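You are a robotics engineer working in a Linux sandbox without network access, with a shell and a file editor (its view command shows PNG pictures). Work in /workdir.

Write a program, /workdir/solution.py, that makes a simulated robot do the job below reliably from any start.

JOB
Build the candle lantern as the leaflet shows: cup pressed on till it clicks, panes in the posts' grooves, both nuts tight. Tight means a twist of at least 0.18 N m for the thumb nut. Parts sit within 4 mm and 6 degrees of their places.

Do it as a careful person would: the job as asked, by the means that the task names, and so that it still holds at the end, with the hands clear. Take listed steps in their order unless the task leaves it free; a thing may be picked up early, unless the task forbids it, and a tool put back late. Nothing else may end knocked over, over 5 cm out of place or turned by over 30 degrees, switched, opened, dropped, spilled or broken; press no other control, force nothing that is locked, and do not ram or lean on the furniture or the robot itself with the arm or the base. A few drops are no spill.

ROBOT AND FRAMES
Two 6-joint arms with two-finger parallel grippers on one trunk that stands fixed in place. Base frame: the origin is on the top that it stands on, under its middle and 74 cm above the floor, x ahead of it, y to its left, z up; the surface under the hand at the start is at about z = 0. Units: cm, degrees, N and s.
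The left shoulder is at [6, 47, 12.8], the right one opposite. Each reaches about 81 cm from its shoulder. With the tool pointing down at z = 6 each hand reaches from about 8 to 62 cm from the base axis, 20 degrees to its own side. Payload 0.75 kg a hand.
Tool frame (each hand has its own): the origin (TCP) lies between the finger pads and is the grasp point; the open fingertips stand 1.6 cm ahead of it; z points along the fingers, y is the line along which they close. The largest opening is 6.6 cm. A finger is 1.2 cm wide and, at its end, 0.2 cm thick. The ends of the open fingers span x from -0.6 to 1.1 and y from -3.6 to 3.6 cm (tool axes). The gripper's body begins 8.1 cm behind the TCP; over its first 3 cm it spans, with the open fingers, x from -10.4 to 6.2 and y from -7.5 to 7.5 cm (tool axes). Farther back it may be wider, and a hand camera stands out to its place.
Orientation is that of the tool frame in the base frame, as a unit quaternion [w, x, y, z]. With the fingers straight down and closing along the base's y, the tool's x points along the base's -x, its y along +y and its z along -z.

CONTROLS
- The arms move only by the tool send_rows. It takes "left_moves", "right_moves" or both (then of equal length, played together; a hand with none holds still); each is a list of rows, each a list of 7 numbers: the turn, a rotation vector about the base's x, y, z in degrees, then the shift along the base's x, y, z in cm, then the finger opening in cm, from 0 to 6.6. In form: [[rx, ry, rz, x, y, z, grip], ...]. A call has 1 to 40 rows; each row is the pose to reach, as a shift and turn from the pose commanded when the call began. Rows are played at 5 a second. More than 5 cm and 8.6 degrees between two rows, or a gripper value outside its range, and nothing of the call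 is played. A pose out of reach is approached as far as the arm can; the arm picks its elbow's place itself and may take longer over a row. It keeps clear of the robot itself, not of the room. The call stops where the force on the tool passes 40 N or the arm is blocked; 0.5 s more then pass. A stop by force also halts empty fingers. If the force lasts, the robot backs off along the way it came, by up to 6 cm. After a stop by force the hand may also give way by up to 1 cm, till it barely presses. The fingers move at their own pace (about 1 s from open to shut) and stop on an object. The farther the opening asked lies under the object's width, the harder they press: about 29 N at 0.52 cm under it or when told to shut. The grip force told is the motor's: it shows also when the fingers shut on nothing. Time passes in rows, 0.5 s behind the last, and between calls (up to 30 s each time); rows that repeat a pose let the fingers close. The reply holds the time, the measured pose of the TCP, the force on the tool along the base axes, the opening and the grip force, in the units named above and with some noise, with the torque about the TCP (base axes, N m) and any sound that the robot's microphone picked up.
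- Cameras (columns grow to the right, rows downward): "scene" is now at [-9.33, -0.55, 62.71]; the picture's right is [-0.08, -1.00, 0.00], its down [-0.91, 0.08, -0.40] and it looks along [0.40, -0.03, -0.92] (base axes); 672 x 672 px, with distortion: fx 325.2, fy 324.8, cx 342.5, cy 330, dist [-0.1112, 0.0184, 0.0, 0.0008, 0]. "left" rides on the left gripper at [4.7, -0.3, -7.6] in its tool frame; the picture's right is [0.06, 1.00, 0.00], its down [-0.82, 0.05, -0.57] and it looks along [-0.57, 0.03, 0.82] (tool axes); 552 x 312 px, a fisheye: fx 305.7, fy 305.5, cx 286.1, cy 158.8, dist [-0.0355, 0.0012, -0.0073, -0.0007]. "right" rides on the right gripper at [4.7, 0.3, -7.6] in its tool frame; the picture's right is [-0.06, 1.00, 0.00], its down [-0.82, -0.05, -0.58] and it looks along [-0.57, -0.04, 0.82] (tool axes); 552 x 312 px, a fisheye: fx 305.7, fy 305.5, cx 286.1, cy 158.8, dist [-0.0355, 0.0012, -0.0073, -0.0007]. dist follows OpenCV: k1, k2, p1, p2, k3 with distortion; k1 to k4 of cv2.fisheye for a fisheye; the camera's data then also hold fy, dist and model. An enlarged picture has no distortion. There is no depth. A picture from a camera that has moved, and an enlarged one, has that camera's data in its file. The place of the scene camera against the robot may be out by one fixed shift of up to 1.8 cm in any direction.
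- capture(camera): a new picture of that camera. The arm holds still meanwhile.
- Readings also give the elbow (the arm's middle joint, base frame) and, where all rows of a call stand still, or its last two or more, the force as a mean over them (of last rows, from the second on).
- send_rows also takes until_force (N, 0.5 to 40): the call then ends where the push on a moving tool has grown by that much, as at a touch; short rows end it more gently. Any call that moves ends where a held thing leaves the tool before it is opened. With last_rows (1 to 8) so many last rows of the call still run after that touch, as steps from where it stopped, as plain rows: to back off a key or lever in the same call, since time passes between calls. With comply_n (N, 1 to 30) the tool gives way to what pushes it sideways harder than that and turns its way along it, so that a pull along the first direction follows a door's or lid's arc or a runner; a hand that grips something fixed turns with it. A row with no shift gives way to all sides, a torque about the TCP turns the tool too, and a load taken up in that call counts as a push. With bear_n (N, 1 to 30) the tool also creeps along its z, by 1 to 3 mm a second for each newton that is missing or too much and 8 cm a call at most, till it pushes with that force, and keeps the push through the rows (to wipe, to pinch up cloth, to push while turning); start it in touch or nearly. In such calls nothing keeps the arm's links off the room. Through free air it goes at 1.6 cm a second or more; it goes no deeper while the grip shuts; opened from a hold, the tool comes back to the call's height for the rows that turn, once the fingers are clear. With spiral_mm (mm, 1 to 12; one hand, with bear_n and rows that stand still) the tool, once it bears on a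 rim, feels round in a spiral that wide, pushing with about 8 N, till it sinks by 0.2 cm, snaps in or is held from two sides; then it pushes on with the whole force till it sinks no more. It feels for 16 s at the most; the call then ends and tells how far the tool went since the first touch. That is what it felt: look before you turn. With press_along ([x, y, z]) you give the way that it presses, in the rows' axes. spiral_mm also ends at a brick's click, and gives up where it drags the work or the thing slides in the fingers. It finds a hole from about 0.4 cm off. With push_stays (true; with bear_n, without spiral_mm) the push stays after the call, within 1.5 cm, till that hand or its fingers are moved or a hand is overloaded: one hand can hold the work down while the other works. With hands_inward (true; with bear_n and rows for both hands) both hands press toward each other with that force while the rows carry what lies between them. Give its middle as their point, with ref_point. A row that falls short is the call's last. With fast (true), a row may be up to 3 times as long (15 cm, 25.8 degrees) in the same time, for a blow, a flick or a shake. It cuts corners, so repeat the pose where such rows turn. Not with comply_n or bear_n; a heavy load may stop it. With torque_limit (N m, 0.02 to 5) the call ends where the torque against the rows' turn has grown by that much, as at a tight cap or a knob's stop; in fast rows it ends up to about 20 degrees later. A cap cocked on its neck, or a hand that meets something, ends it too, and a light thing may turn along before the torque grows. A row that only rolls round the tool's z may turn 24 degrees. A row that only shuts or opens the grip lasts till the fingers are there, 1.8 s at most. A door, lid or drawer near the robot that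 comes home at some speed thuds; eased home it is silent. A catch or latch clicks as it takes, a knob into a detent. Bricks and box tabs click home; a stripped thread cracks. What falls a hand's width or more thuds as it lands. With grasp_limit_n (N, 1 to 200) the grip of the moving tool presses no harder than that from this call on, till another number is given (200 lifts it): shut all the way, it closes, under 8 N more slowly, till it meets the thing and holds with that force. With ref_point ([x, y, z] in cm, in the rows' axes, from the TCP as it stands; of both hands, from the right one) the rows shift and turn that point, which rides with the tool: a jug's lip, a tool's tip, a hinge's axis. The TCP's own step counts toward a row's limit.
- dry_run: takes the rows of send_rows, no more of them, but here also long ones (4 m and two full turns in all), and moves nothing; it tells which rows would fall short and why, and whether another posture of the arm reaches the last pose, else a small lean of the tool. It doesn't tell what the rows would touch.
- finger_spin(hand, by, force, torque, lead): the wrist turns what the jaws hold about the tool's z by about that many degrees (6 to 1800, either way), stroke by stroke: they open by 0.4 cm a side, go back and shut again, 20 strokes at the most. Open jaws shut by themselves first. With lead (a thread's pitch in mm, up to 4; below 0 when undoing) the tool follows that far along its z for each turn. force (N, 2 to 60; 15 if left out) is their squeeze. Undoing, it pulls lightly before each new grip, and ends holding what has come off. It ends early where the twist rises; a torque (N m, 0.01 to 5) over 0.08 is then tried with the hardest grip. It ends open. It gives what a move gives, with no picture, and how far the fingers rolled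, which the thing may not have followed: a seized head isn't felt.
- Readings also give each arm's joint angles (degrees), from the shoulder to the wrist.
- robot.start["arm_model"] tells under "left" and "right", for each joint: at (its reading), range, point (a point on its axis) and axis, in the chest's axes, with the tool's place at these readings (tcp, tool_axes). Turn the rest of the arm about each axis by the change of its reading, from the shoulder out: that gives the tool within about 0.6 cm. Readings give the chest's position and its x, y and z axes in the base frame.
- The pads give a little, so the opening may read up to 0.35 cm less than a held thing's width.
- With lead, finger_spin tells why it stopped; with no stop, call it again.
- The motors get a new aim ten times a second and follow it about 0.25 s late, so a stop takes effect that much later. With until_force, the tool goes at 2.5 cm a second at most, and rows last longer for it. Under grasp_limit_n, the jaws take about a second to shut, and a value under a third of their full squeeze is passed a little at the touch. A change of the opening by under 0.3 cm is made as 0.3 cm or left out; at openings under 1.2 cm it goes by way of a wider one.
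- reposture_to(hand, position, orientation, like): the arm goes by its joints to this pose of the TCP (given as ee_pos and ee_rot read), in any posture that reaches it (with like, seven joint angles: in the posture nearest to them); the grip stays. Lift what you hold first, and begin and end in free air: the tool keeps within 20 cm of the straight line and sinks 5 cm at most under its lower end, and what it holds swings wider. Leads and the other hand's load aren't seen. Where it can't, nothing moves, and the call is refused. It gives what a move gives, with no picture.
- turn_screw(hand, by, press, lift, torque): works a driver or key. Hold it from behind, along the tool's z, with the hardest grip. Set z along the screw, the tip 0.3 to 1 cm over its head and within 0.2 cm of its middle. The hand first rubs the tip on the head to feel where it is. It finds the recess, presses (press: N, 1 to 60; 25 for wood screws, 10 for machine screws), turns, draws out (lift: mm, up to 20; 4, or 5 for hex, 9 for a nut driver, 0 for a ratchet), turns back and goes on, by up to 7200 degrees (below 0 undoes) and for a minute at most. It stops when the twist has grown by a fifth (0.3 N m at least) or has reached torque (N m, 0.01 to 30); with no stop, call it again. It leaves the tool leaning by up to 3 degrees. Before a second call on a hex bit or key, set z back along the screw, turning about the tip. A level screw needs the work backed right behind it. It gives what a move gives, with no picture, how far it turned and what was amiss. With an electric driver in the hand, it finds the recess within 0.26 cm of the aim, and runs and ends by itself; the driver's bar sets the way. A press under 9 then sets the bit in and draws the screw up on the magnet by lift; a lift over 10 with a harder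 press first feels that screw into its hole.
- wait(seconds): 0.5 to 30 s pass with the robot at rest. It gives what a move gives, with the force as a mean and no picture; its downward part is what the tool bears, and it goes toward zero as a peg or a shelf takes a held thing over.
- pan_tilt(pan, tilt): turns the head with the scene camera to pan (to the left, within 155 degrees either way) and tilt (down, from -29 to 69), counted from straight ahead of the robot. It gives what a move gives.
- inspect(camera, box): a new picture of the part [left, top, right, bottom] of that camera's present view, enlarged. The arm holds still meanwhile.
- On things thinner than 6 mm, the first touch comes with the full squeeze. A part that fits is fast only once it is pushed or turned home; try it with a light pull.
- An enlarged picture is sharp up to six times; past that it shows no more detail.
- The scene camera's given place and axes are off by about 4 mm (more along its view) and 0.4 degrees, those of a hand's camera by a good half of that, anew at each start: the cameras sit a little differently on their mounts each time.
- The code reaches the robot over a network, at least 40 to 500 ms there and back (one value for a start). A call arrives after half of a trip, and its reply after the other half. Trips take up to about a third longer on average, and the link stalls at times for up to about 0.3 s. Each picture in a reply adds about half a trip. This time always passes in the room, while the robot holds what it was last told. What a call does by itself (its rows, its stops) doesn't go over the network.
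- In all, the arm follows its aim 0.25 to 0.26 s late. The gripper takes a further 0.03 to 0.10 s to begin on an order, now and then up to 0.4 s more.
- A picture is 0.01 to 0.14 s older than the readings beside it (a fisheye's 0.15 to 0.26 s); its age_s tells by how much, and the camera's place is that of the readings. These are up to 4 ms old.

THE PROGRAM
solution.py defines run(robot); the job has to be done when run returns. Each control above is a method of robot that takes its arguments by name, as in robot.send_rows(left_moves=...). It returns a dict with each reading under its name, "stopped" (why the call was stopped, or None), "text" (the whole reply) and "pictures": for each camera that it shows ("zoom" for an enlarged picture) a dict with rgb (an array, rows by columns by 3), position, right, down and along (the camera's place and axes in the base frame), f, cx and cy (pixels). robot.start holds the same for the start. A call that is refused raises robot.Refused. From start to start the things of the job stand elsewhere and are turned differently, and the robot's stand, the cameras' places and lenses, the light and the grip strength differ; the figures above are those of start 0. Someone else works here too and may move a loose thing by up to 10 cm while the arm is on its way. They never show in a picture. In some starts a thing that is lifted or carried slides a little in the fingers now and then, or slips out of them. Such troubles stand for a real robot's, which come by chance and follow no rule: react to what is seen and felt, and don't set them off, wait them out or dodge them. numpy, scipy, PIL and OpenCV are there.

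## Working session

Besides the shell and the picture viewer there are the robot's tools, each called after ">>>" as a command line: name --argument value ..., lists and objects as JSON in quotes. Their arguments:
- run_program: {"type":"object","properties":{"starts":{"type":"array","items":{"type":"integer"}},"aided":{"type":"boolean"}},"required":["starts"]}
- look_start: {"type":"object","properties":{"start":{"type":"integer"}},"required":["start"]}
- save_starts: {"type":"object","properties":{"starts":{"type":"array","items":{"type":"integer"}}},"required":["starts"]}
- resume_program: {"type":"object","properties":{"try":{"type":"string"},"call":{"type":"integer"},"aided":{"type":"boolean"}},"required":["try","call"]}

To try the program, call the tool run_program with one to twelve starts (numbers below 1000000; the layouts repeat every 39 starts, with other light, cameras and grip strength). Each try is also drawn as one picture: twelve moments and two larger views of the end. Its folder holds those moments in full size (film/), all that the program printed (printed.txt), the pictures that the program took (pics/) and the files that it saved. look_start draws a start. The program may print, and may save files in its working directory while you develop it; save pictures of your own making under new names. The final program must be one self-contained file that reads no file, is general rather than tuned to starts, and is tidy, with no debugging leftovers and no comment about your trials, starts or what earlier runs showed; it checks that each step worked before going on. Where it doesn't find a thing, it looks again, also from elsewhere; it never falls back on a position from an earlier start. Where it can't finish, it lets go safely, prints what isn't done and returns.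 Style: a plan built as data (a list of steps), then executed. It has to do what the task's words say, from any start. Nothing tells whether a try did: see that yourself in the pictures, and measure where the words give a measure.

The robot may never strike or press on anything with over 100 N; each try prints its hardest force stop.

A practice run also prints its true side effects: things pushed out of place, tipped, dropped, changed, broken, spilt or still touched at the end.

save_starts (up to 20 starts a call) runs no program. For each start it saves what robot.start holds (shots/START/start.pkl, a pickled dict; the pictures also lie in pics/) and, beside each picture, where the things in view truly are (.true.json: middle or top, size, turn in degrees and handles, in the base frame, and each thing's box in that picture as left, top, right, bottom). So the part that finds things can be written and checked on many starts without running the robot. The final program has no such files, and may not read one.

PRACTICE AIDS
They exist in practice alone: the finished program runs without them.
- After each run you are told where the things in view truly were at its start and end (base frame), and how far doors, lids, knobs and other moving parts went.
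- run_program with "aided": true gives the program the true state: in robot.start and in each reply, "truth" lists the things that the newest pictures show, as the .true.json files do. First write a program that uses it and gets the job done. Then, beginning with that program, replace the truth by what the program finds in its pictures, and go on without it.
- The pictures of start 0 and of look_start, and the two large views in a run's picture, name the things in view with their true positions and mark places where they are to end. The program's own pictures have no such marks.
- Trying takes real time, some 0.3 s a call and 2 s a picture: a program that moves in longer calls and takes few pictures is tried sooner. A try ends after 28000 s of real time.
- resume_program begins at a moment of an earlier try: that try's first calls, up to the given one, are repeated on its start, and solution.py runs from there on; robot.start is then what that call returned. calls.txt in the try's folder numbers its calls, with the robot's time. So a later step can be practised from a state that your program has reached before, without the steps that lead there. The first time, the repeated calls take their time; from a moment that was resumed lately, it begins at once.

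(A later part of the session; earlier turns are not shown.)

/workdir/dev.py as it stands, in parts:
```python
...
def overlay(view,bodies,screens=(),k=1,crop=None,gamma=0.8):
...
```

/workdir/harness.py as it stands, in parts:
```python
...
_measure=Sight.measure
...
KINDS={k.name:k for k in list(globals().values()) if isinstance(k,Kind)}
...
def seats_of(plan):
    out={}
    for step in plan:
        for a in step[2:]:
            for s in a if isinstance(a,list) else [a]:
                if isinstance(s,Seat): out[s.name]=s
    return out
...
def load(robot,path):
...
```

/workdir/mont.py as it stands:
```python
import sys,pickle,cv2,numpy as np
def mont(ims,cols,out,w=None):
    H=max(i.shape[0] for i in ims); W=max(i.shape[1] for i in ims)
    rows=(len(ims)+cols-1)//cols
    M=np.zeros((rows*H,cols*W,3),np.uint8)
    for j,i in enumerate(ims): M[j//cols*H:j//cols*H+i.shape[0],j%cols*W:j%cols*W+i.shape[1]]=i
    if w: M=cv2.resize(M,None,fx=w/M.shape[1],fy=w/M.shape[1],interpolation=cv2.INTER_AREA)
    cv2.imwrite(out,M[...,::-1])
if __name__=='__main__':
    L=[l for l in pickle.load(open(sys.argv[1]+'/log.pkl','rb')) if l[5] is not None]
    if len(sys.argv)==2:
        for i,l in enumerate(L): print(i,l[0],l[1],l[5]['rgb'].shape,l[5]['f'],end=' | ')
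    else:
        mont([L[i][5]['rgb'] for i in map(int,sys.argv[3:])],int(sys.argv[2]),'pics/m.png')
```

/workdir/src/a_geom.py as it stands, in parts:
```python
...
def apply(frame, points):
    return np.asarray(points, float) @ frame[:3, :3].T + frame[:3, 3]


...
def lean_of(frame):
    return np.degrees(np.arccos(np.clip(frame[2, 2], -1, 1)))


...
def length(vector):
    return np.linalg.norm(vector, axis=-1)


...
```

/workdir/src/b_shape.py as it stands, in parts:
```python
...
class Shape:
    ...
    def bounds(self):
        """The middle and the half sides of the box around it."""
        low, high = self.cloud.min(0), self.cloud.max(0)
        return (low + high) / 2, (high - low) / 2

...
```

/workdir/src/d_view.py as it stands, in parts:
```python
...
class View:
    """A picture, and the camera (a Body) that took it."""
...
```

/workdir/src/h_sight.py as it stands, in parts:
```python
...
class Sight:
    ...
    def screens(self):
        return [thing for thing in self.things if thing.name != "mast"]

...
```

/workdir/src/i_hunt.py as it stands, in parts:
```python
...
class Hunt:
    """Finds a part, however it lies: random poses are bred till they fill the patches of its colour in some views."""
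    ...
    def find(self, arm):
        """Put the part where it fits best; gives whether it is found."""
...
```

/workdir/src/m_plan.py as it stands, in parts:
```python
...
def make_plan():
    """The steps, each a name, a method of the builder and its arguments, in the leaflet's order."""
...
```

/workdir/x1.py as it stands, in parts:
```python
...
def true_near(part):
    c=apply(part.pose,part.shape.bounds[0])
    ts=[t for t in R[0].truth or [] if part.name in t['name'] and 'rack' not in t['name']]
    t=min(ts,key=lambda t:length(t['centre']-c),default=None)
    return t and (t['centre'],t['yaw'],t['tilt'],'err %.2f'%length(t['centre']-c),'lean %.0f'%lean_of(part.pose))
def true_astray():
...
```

```bash
cd /workdir; for d in runs/061_*; do echo == $d; grep "DROPPED\|FOUND\|TROUBLE\|Error" $d/log.txt | cut -c1-170; done
```

```text
== runs/061_start101
[60 127s] DROPPED strap 5 [24.46 -4.71 12.82]
[66 139s] FOUND strap True ([29.1, -9.1, 1.0], -152.0, 92, 'err 0.22', 'lean 91')
[79 169s] DROPPED pane 6 [ 39.35 -13.54  16.57]
[86 181s] FOUND pane True ([57.0, -20.4, 1.7], 61.0, 100, 'err 0.18', 'lean 80')
[101 215s] DROPPED post 2 [42.41 20.46  9.06]
[109 229s] FOUND post True ([47.5, 28.6, 8.5], -179.0, 0, 'err 0.60', 'lean 2')
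[122 257s] DROPPED post 4 [48.15 33.73 18.35]
[141 292s] FOUND post True ([37.9, 34.0, 2.3], -90.0, 92, 'err 0.25', 'lean 92')
[155 325s] DROPPED pane 3 [36.19 -7.66  9.24]
[162 339s] FOUND pane True ([44.9, -3.0, 1.9], -3.0, 105, 'err 0.57', 'lean 76')
== runs/061_start102
[73 150s] DROPPED pane 6 [ 41.1  -15.11  16.75]
[81 161s] FOUND pane True ([45.5, -24.7, 7.0], 0.0, 2, 'err 6.90', 'lean 23')
[92 186s] DROPPED post 0 [46.64 45.74  5.15]
[96 191s] FOUND post True ([47.5, 45.4, 8.5], -90.0, 0, 'err 0.53', 'lean 0')
[106 211s] DROPPED strap 4 [ 42.32 -34.54  15.3 ]
[113 220s] FOUND strap True ([44.0, -40.7, 1.0], -149.0, 92, 'err 0.64', 'lean 91')
[122 238s] TROUBLE the fingers do not get round the pane
[139 272s] DROPPED post 1 [43.65 23.55  8.26]
[147 285s] FOUND post True ([47.5, 28.6, 8.5], 180.0, 0, 'err 0.16', 'lean 2')
== runs/061_start103
[55 106s] DROPPED pane 0 [ 35.23 -19.95   3.42]
[59 112s] FOUND pane True ([35.7, -19.7, 7.0], 0.0, 2, 'err 0.25', 'lean 2')
[72 134s] DROPPED strap 4 [ 30.99 -40.34  15.65]
[78 143s] FOUND strap True ([29.3, -47.3, 1.0], 158.0, 92, 'err 0.27', 'lean 92')
[89 167s] DROPPED post 1 [38.01 29.43 12.49]
[93 173s] FOUND post True ([37.4, 29.8, 8.5], 0.0, 0, 'err 0.20', 'lean 0')
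[104 194s] DROPPED post 0 [37.49 18.4   5.45]
[108 200s] FOUND post True ([37.5, 18.6, 8.5], 179.0, 0, 'err 0.20', 'lean 0')
[118 221s] DROPPED pane 7 [ 31.48 -16.7   16.32]
[125 232s] FOUND pane True ([8.4, -21.1, 0.2], -94.0, 90, 'err 1.42', 'lean 90')
== runs/061_start109
[56 107s] DROPPED post 6 [24.6   8.21 14.16]
[64 121s] FOUND post True ([21.7, 8.9, 1.1], -104.0, 90, 'err 0.28', 'lean 90')
[77 147s] DROPPED strap 7 [ 50.77 -34.87  17.22]
[84 157s] FOUND strap True ([53.4, -44.2, 3.8], -168.0, 0, 'err 0.32', 'lean 1')
[97 180s] DROPPED pane 1 [ 36.12 -30.16  10.19]
[105 190s] FOUND pane True ([40.4, -29.3, 7.0], 0.0, 2, 'err 1.80', 'lean 75')
[120 220s] DROPPED post 1 [38.11 15.    9.16]
[127 233s] FOUND post True ([42.5, 19.2, 8.5], -90.0, 0, 'err 0.09', 'lean 0')
[144 266s] DROPPED pane 5 [ 24.26 -26.4   11.11]
[151 277s] FOUND pane True ([21.3, -21.4, 1.3], 95.0, 90, 'err 0.23', 'lean 89')
== runs/061_start113
[54 110s] DROPPED pane 2 [ 40.95 -19.16  13.88]
[58 116s] FOUND pane True ([40.6, -19.7, 7.0], 0.0, 2, 'err 0.13', 'lean 2')
[69 137s] DROPPED strap 4 [ 28.1  -17.48  11.92]
[76 148s] FOUND strap True ([28.4, -21.2, 1.0], -107.0, 92, 'err 0.18', 'lean 91')
[90 178s] DROPPED post 2 [43.24 28.74 15.16]
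[94 184s] FOUND post True ([42.5, 29.2, 8.5], -90.0, 0, 'err 0.23', 'lean 0')
[105 206s] DROPPED pane 7 [ 34.53 -15.84  16.3 ]
[111 217s] FOUND pane True ([26.6, -20.8, 1.3], 86.0, 100, 'err 0.07', 'lean 100')
[128 252s] DROPPED post 4 [30.58 12.23 12.08]
[136 266s] FOUND post True ([33.3, 9.9, 1.4], 168.0, 92, 'err 0.17', 'lean 92')
== runs/061_start123
[54 100s] DROPPED post 5 [34.81 21.62 20.71]
[61 113s] FOUND post True ([26.3, 14.3, 1.1], 98.0, 90, 'err 0.39', 'lean 90')
[72 134s] DROPPED pane 4 [ 35.14 -34.66  19.88]
[80 143s] FOUND pane True ([23.6, -28.9, 1.6], 86.0, 83, 'err 0.33', 'lean 82')
[90 161s] DROPPED strap 7 [ 32.41 -27.88  18.25]
[97 170s] FOUND strap True ([31.2, -35.1, 5.6], 178.0, 11, 'err 0.37', 'lean 11')
[108 194s] DROPPED post 7 [34.41 26.55 20.11]
[126 222s] FOUND post True ([33.1, 32.6, 2.6], -180.0, 103, 'err 1.39', 'lean 110')
[137 244s] DROPPED pane 5 [ 35.21 -24.52  23.71]
[144 254s] FOUND pane True ([24.3, -17.7, 1.6], 98.0, 102, 'err 0.28', 'lean 77')
== runs/061_start127
[58 123s] DROPPED pane 1 [ 46.36 -29.2    9.48]
[62 129s] FOUND pane True ([45.4, -29.3, 7.0], 0.0, 2, 'err 0.83', 'lean 2')
[75 158s] DROPPED post 7 [37.48 18.84 19.01]
[83 172s] FOUND post True ([40.5, 16.5, 1.1], 10.0, 90, 'err 0.74', 'lean 90')
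[98 203s] DROPPED strap 0 [ 56.46 -25.44   2.16]
[104 215s] FOUND strap True ([40.7, -38.6, 2.5], 162.0, 66, 'err 0.81', 'lean 67')
[119 248s] DROPPED post 0 [48.22 24.43  5.48]
[123 254s] FOUND post True ([47.5, 24.2, 8.5], -90.0, 0, 'err 0.75', 'lean 0')
[134 277s] DROPPED pane 0 [ 46.32 -34.38   3.95]
[138 282s] FOUND pane True ([45.7, -34.7, 7.0], 0.0, 2, 'err 0.73', 'lean 2')
== runs/061_start132
[68 136s] DROPPED post 1 [43.22 29.04 12.75]
[72 142s] FOUND post True ([42.5, 29.2, 8.5], -90.0, 0, 'err 0.25', 'lean 0')
[82 163s] DROPPED pane 6 [ 35.98 -14.35  16.34]
[88 173s] FOUND pane True ([28.7, -24.2, 0.2], -89.0, 90, 'err 0.24', 'lean 90')
[102 198s] DROPPED strap 2 [20.85 -2.31 13.11]
[106 205s] FOUND strap True ([18.0, 1.4, 3.8], -115.0, 0, 'err 0.20', 'lean 0')
[119 231s] DROPPED post 7 [41.52 30.91 20.73]
[141 277s] FOUND post True ([48.0, 45.5, 1.1], -167.0, 90, 'err 3.21', 'lean 111')
[153 301s] DROPPED pane 0 [ 40.69 -24.27   3.98]
[157 306s] FOUND pane True ([40.4, -24.3, 7.0], 0.0, 2, 'err 0.28', 'lean 2')
```

```bash
cd /workdir; ls runs/061_*/hunt_*.pkl | wc -l; cat > t40.py <<'EOF'
from x1 import *
import dev
def load_hunt(f):
    plan=make_plan(); seats=seats_of(plan)
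    class Up(pickle.Unpickler):
        def persistent_load(s,p): return {'kind':lambda:KINDS[p[1]],'shape':lambda:KINDS[p[1]].shape,'robot':lambda:None,'seat':lambda:seats[p[1]]}[p[0]]()
    b,arm,vs,part,truth=Up(open(f,'rb')).load()
    views=[]
    for rgb,lens,cam in vs:
        v=View({'rgb':rgb,'f':1,'cx':0,'cy':0},cam); v.lens=lens; views.append(v)
    return b,arm,views,part,truth
if __name__=='__main__':
    files=[f for a in sys.argv[2:] for f in sorted(glob.glob('runs/061_start%s.pkl'%a.replace(':','/hunt_')))]
    ims=[]
    for f in files:
        b,arm,views,part,truth=load_hunt(f); t=time.time()
        if sys.argv[1]=='q': dev.log=lambda *a:None
        h=Hunt(b.sight,views,part); b.sight.measure=lambda *a,**k:H._measure(b.sight,*a,**k)
        ok=h.find(arm); c=apply(part.pose,part.shape.bounds[0])
        ts=[t for t in truth if part.name in t['name'] and 'rack' not in t['name']]; tr=min(ts,key=lambda t:length(t['centre']-c))
        print(f[14:],part.name,ok,c,'lean %.0f'%lean_of(part.pose),'| true',tr['centre'],tr['tilt'],'err %.2f'%length(tr['centre']-c),'%.1fs'%(time.time()-t))
        for v,l in zip(views,h.layers):
            o=overlay(v,[part],b.sight.screens())
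            ims+=[cv2.resize(o,None,fx=400/o.shape[0],fy=400/o.shape[0]),cv2.resize(np.repeat((l*255).astype(np.uint8)[...,None],3,2),None,fx=200/o.shape[0],fy=200/o.shape[0])]
    if sys.argv[1]!='q':
        rows=[np.hstack([np.pad(i,((0,400-i.shape[0]),(0,0),(0,0))) for i in ims[k:k+4]]) for k in range(0,len(ims),4)]
        cv2.imwrite('o.jpg',np.vstack(rows)[...,::-1])
EOF
python3 t40.py q '*:*' 2>&1 | cut -c1-170
```

```text
37
101/hunt_109.pkl post True [48.09 28.68  8.53] lean 2 | true [47.5, 28.6, 8.5] 0 err 0.60 1.8s
101/hunt_131.pkl post False [48.17 33.71 24.85] lean 0 | true [47.5, 28.6, 8.5] 0 err 17.14 1.7s
101/hunt_135.pkl post False [48.17 33.71 24.85] lean 0 | true [47.5, 28.6, 8.5] 0 err 17.14 1.7s
101/hunt_138.pkl post False [48.17 33.71 24.85] lean 0 | true [47.5, 28.6, 8.5] 0 err 17.14 1.7s
101/hunt_141.pkl post True [38.1  33.86  2.32] lean 92 | true [37.9, 34.0, 2.3] 92 err 0.25 1.4s
101/hunt_162.pkl pane True [45.36 -3.22  1.65] lean 76 | true [44.9, -3.0, 1.9] 105 err 0.57 1.7s
101/hunt_66.pkl strap True [29.08 -9.31  1.04] lean 91 | true [29.1, -9.1, 1.0] 92 err 0.22 1.9s
101/hunt_86.pkl pane True [ 57.   -20.48   1.86] lean 80 | true [57.0, -20.4, 1.7] 100 err 0.18 1.7s
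102/hunt_113.pkl strap True [ 43.41 -40.46   1.09] lean 91 | true [44.0, -40.7, 1.0] 92 err 0.64 2.0s
102/hunt_147.pkl post True [47.56 28.75  8.5 ] lean 2 | true [47.5, 28.6, 8.5] 0 err 0.16 1.5s
102/hunt_81.pkl pane True [ 52.24 -23.32   6.48] lean 23 | true [45.5, -24.7, 7.0] 2 err 6.90 1.7s
103/hunt_125.pkl pane True [  8.12 -20.59   1.5 ] lean 90 | true [8.4, -21.1, 0.2] 90 err 1.42 1.9s
103/hunt_78.pkl strap True [ 29.21 -47.55   0.97] lean 92 | true [29.3, -47.3, 1.0] 92 err 0.27 2.1s
109/hunt_105.pkl pane True [ 41.98 -30.12   7.27] lean 75 | true [40.4, -29.3, 7.0] 2 err 1.80 1.8s
109/hunt_127.pkl post True [42.49 19.29  8.52] lean 0 | true [42.5, 19.2, 8.5] 0 err 0.09 1.7s
109/hunt_151.pkl pane True [ 21.45 -21.39   1.48] lean 89 | true [21.3, -21.4, 1.3] 90 err 0.23 1.8s
109/hunt_64.pkl post True [21.98  8.9   1.17] lean 90 | true [21.7, 8.9, 1.1] 90 err 0.28 1.7s
109/hunt_84.pkl strap True [ 53.68 -44.34   3.84] lean 1 | true [53.4, -44.2, 3.8] 0 err 0.32 2.2s
113/hunt_111.pkl pane True [ 26.61 -20.77   1.36] lean 100 | true [26.6, -20.8, 1.3] 100 err 0.07 1.8s
113/hunt_136.pkl post True [33.19 10.01  1.46] lean 92 | true [33.3, 9.9, 1.4] 92 err 0.17 1.6s
113/hunt_76.pkl strap True [ 28.48 -21.06   0.91] lean 91 | true [28.4, -21.2, 1.0] 92 err 0.18 2.0s
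123/hunt_116.pkl post False [34.38 26.54 26.61] lean 0 | true [37.5, 29.8, 8.5] 0 err 18.66 1.7s
123/hunt_120.pkl post False [34.38 26.54 26.61] lean 0 | true [37.5, 29.8, 8.5] 0 err 18.66 1.6s
123/hunt_123.pkl post False [34.38 26.54 26.61] lean 0 | true [37.5, 29.8, 8.5] 0 err 18.66 1.6s
123/hunt_126.pkl post True [32.29 32.35  3.7 ] lean 110 | true [33.1, 32.6, 2.6] 103 err 1.39 1.8s
123/hunt_144.pkl pane True [ 24.07 -17.87   1.56] lean 77 | true [24.3, -17.7, 1.6] 102 err 0.28 1.8s
123/hunt_61.pkl post True [25.92 14.25  1.1 ] lean 90 | true [26.3, 14.3, 1.1] 90 err 0.39 1.8s
123/hunt_80.pkl pane True [ 23.37 -29.08   1.45] lean 82 | true [23.6, -28.9, 1.6] 83 err 0.33 1.8s
123/hunt_97.pkl strap True [ 31.19 -35.41   5.4 ] lean 11 | true [31.2, -35.1, 5.6] 11 err 0.37 2.0s
127/hunt_104.pkl strap True [ 41.21 -38.19   2.99] lean 67 | true [40.7, -38.6, 2.5] 66 err 0.81 2.0s
127/hunt_83.pkl post True [41.18 16.79  1.14] lean 90 | true [40.5, 16.5, 1.1] 90 err 0.74 1.8s
132/hunt_127.pkl post False [41.5  30.93 27.23] lean 0 | true [42.5, 29.2, 8.5] 0 err 18.84 1.6s
132/hunt_131.pkl post False [41.5  30.93 27.23] lean 0 | true [42.5, 29.2, 8.5] 0 err 18.84 1.6s
132/hunt_135.pkl post False [41.5  30.93 27.23] lean 0 | true [42.5, 29.2, 8.5] 0 err 18.84 1.6s
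132/hunt_138.pkl post False [41.5  30.93 27.23] lean 0 | true [42.5, 29.2, 8.5] 0 err 18.84 1.8s
132/hunt_141.pkl post True [45.77 45.73  3.39] lean 111 | true [48.0, 45.5, 1.1] 90 err 3.21 1.9s
132/hunt_88.pkl pane True [ 28.84 -24.11   0.38] lean 90 | true [28.7, -24.2, 0.2] 90 err 0.24 1.9s
```

```bash
cd /workdir && ls && wc -l src/*.py && cp -r src src_bak5 && cat build.py && cat sol_dev.py
```

```text
__pycache__
build.py
cal5.pkl
cal5left.pkl
cal5right.pkl
dev.py
dry.py
dry_0.txt
dry_1.txt
dry_2.txt
dry_a.txt
dry_b.txt
dryall.sh
e1.py
edit1.py
explib.py
final.py
harness.py
head.txt
kin0.py
layouts.json
mont.py
o.jpg
o1.txt
o2.txt
ov.py
parfit.py
pics
plot.py
runs
shots
sol_dev.py
solution.py
src
src_bak1
src_bak2
src_bak3
src_bak4
src_old
start0
t1.py
t10.py
t11.py
t12.py
t13.py
t14.py
t15.py
t16.py
t17.py
t18.py
t19.py
t2.py
t20.py
t21.py
t22.py
t23.py
t24.py
t25.py
t26.py
t27.py
t28.py
t29.py
t3.py
t30.py
t31.py
t32.py
t33.py
t4.py
t40.py
t5.py
t6.py
t7.py
t8.py
t9.py
tab.py
tr.py
upgrade.py
x1.py
x_pane.py
    85 src/a_geom.py
   155 src/b_shape.py
   208 src/c_parts.py
   327 src/d_view.py
   149 src/e_kin.py
   223 src/f_arm.py
   110 src/g_plan.py
   184 src/h_sight.py
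   101 src/i_hunt.py
   161 src/j_job.py
   395 src/k_move.py
   465 src/l_build.py
   184 src/l_flat.py
    62 src/m_plan.py
  2809 total
"""concatenate src/*.py into final.py, without dev lines"""
import glob,re,ast,sys
text=''.join(open(f).read() for f in sorted(glob.glob('/workdir/src/*.py')))
lines=[l for l in text.split('\n') if not re.match(r'\s*(log|spy)\(',l)]
head=open('/workdir/head.txt').read()
out=head+'\n'.join(lines)
tree=ast.parse(out)
assert 'log(' not in out and 'spy(' not in out
open('/workdir/final.py','w').write(out)
# unused names, long lines
for fn in ast.walk(tree):
    if isinstance(fn,ast.FunctionDef):
        st={n.id for n in ast.walk(fn) if isinstance(n,ast.Name) and isinstance(n.ctx,ast.Store)}|{a.arg for a in fn.args.args}
        ld={n.id for n in ast.walk(fn) if isinstance(n,ast.Name) and isinstance(n.ctx,ast.Load)}
        un=st-ld-{'_','self','cls'}
        if un: print('unused in',fn.name,un)
words=re.findall(r'\w+',out)
for n in ast.walk(tree):
    if isinstance(n,(ast.FunctionDef,ast.ClassDef)) and words.count(n.name)<2 and n.name not in('__init__','run'): print('never used',n.name)
for n in tree.body:
    if isinstance(n,ast.Assign):
        for t in ast.walk(n.targets[0]):
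            if isinstance(t,ast.Name) and words.count(t.id)<2: print('never used',t.id)
long=[(i+1,len(l)) for i,l in enumerate(out.split('\n')) if len(l)>125]
print(len(out.split('\n')),'lines; long:',long)
import sys; sys.path.insert(0,'/workdir')
def run(robot):
    import harness as H
    H.cv2.setNumThreads(1)
    b=H.main(robot,until='check the lantern')
    nuts=[s for s in H.LAST['seats'].values() if s.swing]
    if len(nuts)==2 and H.LAST.get('until'):
        for seat in nuts:
            arm,span=b.reach_nut(seat); b.wind_up(arm,seat,0.25); H.log('VERIFY',H.np.array(b.twist(arm,span,0.2)[0]))
        print('finished',H.carry_out(b,H.LAST['plan'][-1],2))
```

```bash
cd /workdir && cat src/c_parts.py src/i_hunt.py
```

```text
# ---------------------------------------------------------------- the kit's parts (origin: middle of the foot)

BOARD = 2.2       # thickness of the base
SOCKET = 4.8      # the posts' sockets, from the base's middle
ROD = 8.5         # the rods, from the base's middle
ROD_TOP = 19.0
POST = 13.0       # a post between its shoulders
TENON = 1.5
PANE = 12.9
FRAME = 1.6
FOOT = 0.28       # thickness of the strap's feet
PITCH = 0.1       # of the rods' thread
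CORNERS = ((1, 1), (-1, 1), (-1, -1), (1, -1))


def base_shape():
    shape = Shape().box(10, 6.8, 0, BOARD, weights=(0.3, 0.5, 1))
    for a, b in CORNERS:
        shape.loop(oblong(0.54, 0.54, BOARD, a * SOCKET, b * SOCKET), weight=1.5)
    for x in (-ROD, ROD):
        shape.round(0.29, BOARD + 0.3, ROD_TOP - 0.05, x, sides=12, weights=(0, 0.6, 1))
        shape.round(0.59, BOARD, BOARD + 0.3, x, sides=6, weights=(0.3, 0, 1))
    return shape.round(0.38, BOARD, BOARD + 0.7, sides=12)


def frame_shape():
    shape = Shape().box(10, 6.8, 0, FRAME, weights=(0.3, 0.5, 1), solid=False)
    for side in (-1, 1):
        shape.box(3.5, 6.8, 0, FRAME, x=6.5 * side, weights=(0, 0, 0))
        shape.box(3.2, 1.9, 0, FRAME, y=4.9 * side, weights=(0, 0, 0))
        shape.loop(ring(0.4, FRAME, side * ROD, sides=12), weight=1.5)
    for a, b in CORNERS:
        shape.loop(oblong(0.59, 0.59, FRAME, a * SOCKET, b * SOCKET), weight=1.5)
    return shape.loop(oblong(3.0, 3.0, FRAME))


def post_shape(grooves=True):
    """A post; its grooves are in the faces that look along +x and +y."""
    shape = Shape().box(1.09, 1.09, 0, POST)
    for shoulder, way in ((POST, 1), (0, -1)):
        neck = shoulder + way * (TENON - 0.15)
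        shape.box(0.5, 0.5, shoulder, neck, weights=(0.5, 1, 1))
        shape.block(oblong(0.5, 0.5, neck), oblong(0.35, 0.35, shoulder + way * TENON), weights=(0, 0, 0.7))
    if grooves:
        for out, across in ((X, Y), (Y, X)):
            for side in (-0.25, 0.25):
                lip = 1.09 * out + side * across
                shape.line(lip, lip + POST * Z, out, weight=0.7)
                shape.line(lip + POST * Z, 0.5 * out + side * across + POST * Z, Z)
    return shape


def pane_shape():
    shape = Shape().box(4.15, 0.16, 0, PANE)
    shape.clear = True
    return shape


def cup_shape():
    shape = Shape().round(2.8, 0, 0.25, sides=32, weights=(0.4, 0, 1))
    shape.round(0.9, 0.25, 1.25, weights=(0, 0.5, 0)).round(1.41, 1.25, 3.4, weights=(0.4, 1, 1))
    return shape.loop(ring(1.13, 3.4))


def candle_shape():
    shape = Shape().round(1.05, 0.2, 6.7).round(0.08, 7.0, 7.77, sides=10, weights=(0, 0.3, 1))
    return shape.block(ring(1.05, 6.7), ring(0.75, 7.0), weights=(0, 0, 0.3))


def hood_shape():
    shape = Shape().box(2.85, 2.85, 0, 0.8, weights=(0, 0, 0)).box(3.9, 3.9, 0.8, 1.1, weights=(0.5, 0, 1))
    shape.block(oblong(3.9, 3.9, 1.1), oblong(1.4, 1.4, 3.22), weights=(0, 1, 1))
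    shape.round(1.29, 3.22, 5.0, weights=(0.3, 0.7, 0))
    return shape.block(ring(1.62, 5.0), ring(0.1, 5.6), weights=(1, 0, 0))


def strap_shape():
    shape = Shape()
    for side in (-1, 1):
        shape.box(2.27, 1.1, 0, FOOT, side * 7.43, weights=(0.5, 0, 1))
        shape.loop(ring(0.41, FOOT, side * ROD, sides=12))
    half = np.array([(5.31, 0.25), (5.13, 4.5), (3.96, 6.5), (1.81, 7.48)])
    arch = np.r_[half, half[::-1] * [-1, 1]]
    for start, end in zip(arch, arch[1:]):
        out = unit(end - start)[::-1] * [0.115, -0.115]
        side = np.array([start - out, start + out, end + out, end - out])
        shape.block(np.insert(side, 1, -0.9, 1), np.insert(side, 1, 0.9, 1), weights=(0.7, 0, 0.7))
    return shape


def nut_shape():
    shape = Shape().round(0.75, 0, 0.5, sides=12, weights=(0.4, 0.2, 0)).round(1.28, 0.5, 1.6, weights=(0.7, 1, 1))
    return shape.loop(ring(0.34, 1.6, sides=12), weight=2)


def rack_shape(half_x, half_y, height):
    return Shape().box(half_x, half_y, 0, height, weights=(0.3, 0.5, 1))


def lantern_shape():
    """The room that the finished lantern takes."""
    return Shape().box(10, 6.8, 0, ROD_TOP, weights=(0, 0, 0)).box(5.4, 3.9, ROD_TOP, 24.5, weights=(0, 0, 0))


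def leaflet_shape():
    return Shape().block(oblong(0.6, 21.3, 0, 0.4), oblong(0.6, 21.3, 26, 14.9), weights=(0, 0, 0))


def finger_outline():
    """The edges of the open fingers that their own camera sees."""
    shape = Shape()
    for side in (-1, 1):
        near, far = np.array([0.86, 3.3 * side, 1.58]), np.array([-0.15, 3.3 * side, 1.58])
        shape.line(near, far, -Z, weight=2).line(far, far + [-0.67, 0, -4], -Z)
        shape.line(near + 0.05 * side * Y, near + [0.425, 1.45 * side, -2.5], -Z)
    return shape


@cache
def hand_shape(opening):
    """The gripper's solids in its tool frame."""
    shape, none = Shape(), (0, 0, 0)
    for side in (-1, 1):
        inner = side * opening / 2
        shape.block(oblong(0.58, 0.13, 1.62, 0.35, inner + side * 0.1),
                    oblong(1.9, 1.2, -4.6, 0.55, inner + side * 1.17), weights=none)
        shape.box(2.2, 1.0, -8.1, -4.6, 0.3, inner + side * 1.45, weights=none)
    shape.box(2.6, 7.5, -10.8, -8.1, weights=none).box(3.0, 2.6, -21, -10.8, weights=none)
    return shape.box(3.9, 2.4, -13.5, -8.1, -6.5, weights=none).box(1.5, 1.3, -10.6, -8.1, 4.7, weights=none)


def limb_shape(half, span):
    return Shape().box(half, half, -half, span + half, weights=(0, 0, 0))


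def pedestal_shape():
    shape = Shape().round(11.0, 0, 1.2, sides=8, weights=(0, 0, 0)).round(7.5, 0, 14, sides=8, weights=(0, 0, 0))
    return shape.box(7, 6, 0, 7, x=-13, weights=(0, 0, 0))


def mast_shape(head):
    shape = Shape().round(5.7, 0, 2.5, sides=12, weights=(0, 0, 0))
    return shape.block(oblong(3, 3, 0), oblong(3, 3, head[2] - 8, head[0] - 3, head[1]), weights=(0, 0, 0))


WIDE = 6.6  # the hand's largest opening
PAD = 0.25  # the middle of the finger pads, along the tool's x


class Kind:
    """A kind of part: its shape, the turn that leaves it looking the same, and how it is gripped."""

    def __init__(self, name, shape, period, width=0.0, points=(), every=15, depth=0.0, tint="warm", falls=(), stock=()):
        self.name, self.shape, self.period, self.width, self.depth = name, shape, period, width, depth
        self.tint, self.stock = tint, stock  # of a rack: the kind and the pose of each part in it
        self.leans = (0, *falls)             # of its axis as it stands, and as it may lie after a fall
        self.points = np.array(points, float)
        self.holds = list(product(self.points, range(0, 360, every)))
        self.round = period == 15
        self.opening = min(width + (2.0 if width > 1 else 0.95), WIDE)
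        self.height = shape.cloud[:, 2].max()
        self.point = np.array([PAD, 0, depth])  # where the hand holds it, in the tool's frame
        self.overlap = self.height - points[0][2] - depth + 1.6 if points else 0.0  # of the fingers and the part

    def grips(self, tilt):
        """Poses of the tool in the part's frame."""
        return [pose(point, hand_down(heading, tilt)) @ pose(-self.point) for point, heading in self.holds]

    def resting(self, axes):
        """Its pose at the origin when it rests on the table, turned that way."""
        return pose(-(self.shape.cloud @ axes[2]).min() * Z, axes)

    def next_lean(self, lean):
        """The lean that a fallen part is turned to: upright, or on its side if it is upside down."""
        return self.leans[-2] if lean == 180 else 0

    def clear_of(self, tool, spare=0.8):
        """The tool drawn back from a grip until the fingertips are off the part."""
        return tool @ pose(-(self.overlap + spare) * Z)


BASE = Kind("base", base_shape(), 180)
CUP = Kind("cup", cup_shape(), 15, 2.82, [(0, 0, 2.4)], depth=0.5, falls=(114, 180))
CANDLE = Kind("candle", candle_shape(), 15, 2.1, [(0, 0, 5.6)], depth=0.3, falls=(90,))
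CORNER_POST = Kind("post", post_shape(), 360, 2.18, [(0, 0, 11.3)], 90)
GLASS = Kind("pane", pane_shape(), 180, 0.3, [(0, 0, 10.0)], 180, tint="green")
TOP_FRAME = Kind("frame", frame_shape(), 180, 3.8, [(0, 4.9, 0.9), (0, -4.9, 0.9)], 180, 0.95)
HOOD = Kind("hood", hood_shape(), 90, 3.24, [(0, 0, 4.6)], depth=0.4, falls=(120,))
STRAP = Kind("strap", strap_shape(), 180, 1.8, [(0, 0, 7.5)], 180, 0.3, "black")
NUT = Kind("nut", nut_shape(), 15, 2.54, [(0, 0, 1.1)], depth=0.95, falls=(41, 90, 180))
POST_RACK = Kind("post rack", rack_shape(2.17, 11.0, 2.0), 180,
                 stock=[(CORNER_POST, flat(0, 5.6 * k - 8.4, z=2.0)) for k in range(4)])
PANE_RACK = Kind("pane rack", rack_shape(5.2, 10.0, 2.73), 180, tint="glassy",
                 stock=[(GLASS, flat(0, 5.0 * k - 7.5, z=0.5)) for k in range(4)])
LARGE = (TOP_FRAME, BASE, POST_RACK, PANE_RACK)
SMALL = (HOOD, STRAP, CUP, CANDLE, NUT, NUT)


class Part(Body):
    def __init__(self, kind, frame=np.eye(4), parent=None):
        super().__init__(kind.name, kind.shape, frame, parent)
        self.kind = kind
        self.grip, self.home = None, None  # how it was last taken, and from where (parent and pose on it)

    def fallen(self):
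        return lean_of(self.pose) > 30


# ---------------------------------------------------------------- finding a part that has fallen

def anyhow(part, shift, turn):
    """A part that may lie on other things can be out in every way."""
    return Loose(part, (shift, shift, shift / 2), turn, part.shape.bounds[0])


class Hunt:
    """Finds a part, however it lies: random poses are bred till they fill the patches of its colour in some views."""

    def __init__(self, sight, views, part):
        self.sight, self.views, self.part, self.random = sight, views, part, np.random.default_rng(0)
        shape, self.middle = part.shape, part.shape.bounds[0]
        self.hull = np.vstack(shape.corners) - self.middle
        self.filling = shape.filling[:24] - self.middle
        sizes = length(shape.edges[:, 3:6] - shape.edges[:, :3]) * shape.edges[:, 13]
        self.edges = shape.edges[np.searchsorted(np.cumsum(sizes) / sizes.sum(), (np.arange(72) + 0.5) / 72)]
        shares = (np.arange(72) * 0.618 % 1)[:, None]
        self.marks = self.edges[:, :3] * shares + self.edges[:, 3:6] * (1 - shares) - self.middle
        self.layers = []
        for view in views:
            covered, tint = view.cover(sight.things, part.shape.clear), view.tint(part.kind.tint, sight.things)
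            layer = np.where(covered, 0.4, tint).astype(np.float32)
            layer[[0, -1]] = layer[:, [0, -1]] = 0.4
            self.layers.append(layer)

    def lowest(self, axes):
        return -(axes[:, 2] @ self.hull.T).min(1)

    def seeds(self, view, layer, count=25000):
        """Middles and axes of likely stances, each with some point on a pixel of the part's colour."""
        random, free = self.random, cv2.erode((layer == 1).astype(np.uint8), np.ones((3, 3), np.uint8))
        pixels = np.argwhere(free)[:, ::-1]
        if len(pixels) < 10:
            return np.zeros((0, 3)), np.zeros((0, 3, 3))
        odd = random.random((3, count)) < [[0.6], [0.3], [0.35]]
        leans = np.where(odd[0], random.uniform(0, 120, count), random.choice([90, *self.part.kind.leans], count))
        rolls = 90 * random.integers(4, size=count) + odd[1] * random.uniform(-45, 45, count)
        axes = Rotation.from_euler("ZYZ", np.c_[random.uniform(0, 360, count), leans, rolls], degrees=True).as_matrix()
        levers = np.einsum("nij,nj->ni", axes, random.choice(self.filling, count))
        heights = self.lowest(axes) + odd[2] * random.uniform(0, 3, count)
        middles = view.on_level(random.choice(pixels, count), heights + levers[:, 2]) - levers
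        near = length((middles - self.part.place)[:, :2]) < 40
        return middles[near], axes[near]

    def fill(self, middles, axes):
        points = middles[:, None] + self.filling @ axes.transpose(0, 2, 1)
        return np.mean([view.read(layer, points).mean(1) for view, layer in zip(self.views, self.layers)], 0)

    def outline(self, middles, axes, blur):
        """How well the edges that face the cameras lie on the pictures' edges."""
        turned, scores = axes.transpose(0, 2, 1), []
        points, ways = middles[:, None] + self.marks @ turned, unit(self.edges[:, 3:6] - self.edges[:, :3]) @ turned
        for view in self.views:
            one, other = [np.sum((view.camera.place - points) * (self.edges[:, k:k + 3] @ turned), -1) > 0 for k in (6, 9)]
            shown = np.where(self.edges[:, 12] > 0, one != other, one | other)
            scores.append(np.sum(view.edge_scores(*view.normals(points, ways), blur) * shown, 1) / shown.sum(1).clip(1))
        return np.mean(scores, 0)

    def distinct(self, middles, axes, scores, count):
        """The best poses that are unlike each other and do not lie within other things."""
        kept, others = [], [thing for thing in self.sight.things if isinstance(thing, Part)]
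        spans = np.einsum("nij,j,nkj->nik", axes, self.part.shape.bounds[1], axes).reshape(-1, 9)
        marks = np.c_[middles, spans / 2]
        for k in np.argsort(-scores)[:1500]:
            if len(kept) < count and np.all(length(marks[kept] - marks[k]) > 1.2):
                points = middles[k] + self.filling @ axes[k].T
                if all(np.mean(thing.shape.distances(apply(inv(thing.pose), points)) < 0) < 0.25 for thing in others):
                    kept.append(k)
        return middles[kept], axes[kept]

    def poses(self):
        """The few likeliest poses."""
        middles, axes = map(np.concatenate, zip(*map(self.seeds, self.views, self.layers)))
        middles, axes = self.distinct(middles, axes, self.fill(middles, axes), 60)
        for stride, blur in ((1.0, 8), (0.8, 8), (0.6, 8), (0.5, 4), (0.35, 4), (0.25, 4), (0.15, 2)) * bool(len(axes)):
            steps = stride * self.random.standard_normal((len(axes), 40, 6)) * [1, 1, 0.6, 0.1, 0.1, 0.1]
            steps[:, 0] = 0
            middles = (middles[:, None] + steps[..., :3]).reshape(-1, 3)
            axes = Rotation.from_rotvec(steps[..., 3:].reshape(-1, 3)).as_matrix() @ np.repeat(axes, 40, 0)
            middles[:, 2] = np.maximum(middles[:, 2], self.lowest(axes))
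            scores = (self.fill(middles, axes) + self.outline(middles, axes, blur)).reshape(-1, 40)
            best = 40 * np.arange(len(scores)) + scores.argmax(1)
            middles, axes = self.distinct(middles[best], axes[best], scores.max(1), 6 if blur == 2 else 40)
        return [pose(middle, turn) @ pose(-self.middle) for middle, turn in zip(middles, axes)]

    def find(self, arm):
        """Put the part where it fits best; gives whether it is found."""
        part, lost_at, ranked = self.part, self.part.pose, []
        for part.pose in self.poses():
            fit = Fit(self.views, [part], [anyhow(part, 0.3, 3)], self.sight.screens()).search(800, 2)
            fill = self.fill(apply(part.pose, self.middle)[None], part.pose[None, :3, :3])[0]
            log('hunt', part.name, round(fit.quality(), 2), round(fill, 2), round(fit.seen[part]), apply(part.pose, self.middle), lean_of(part.pose).round())
            ranked.append((fit.quality() + fill, part.pose))
        score, part.pose = max(ranked, key=lambda item: item[0], default=(0, lost_at))
        if score > 1.0 and self.sight.measure(arm, self.views, [part], [anyhow(part, 0.15, 1.5)]):
            return True
        part.pose = lost_at
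        return False
```

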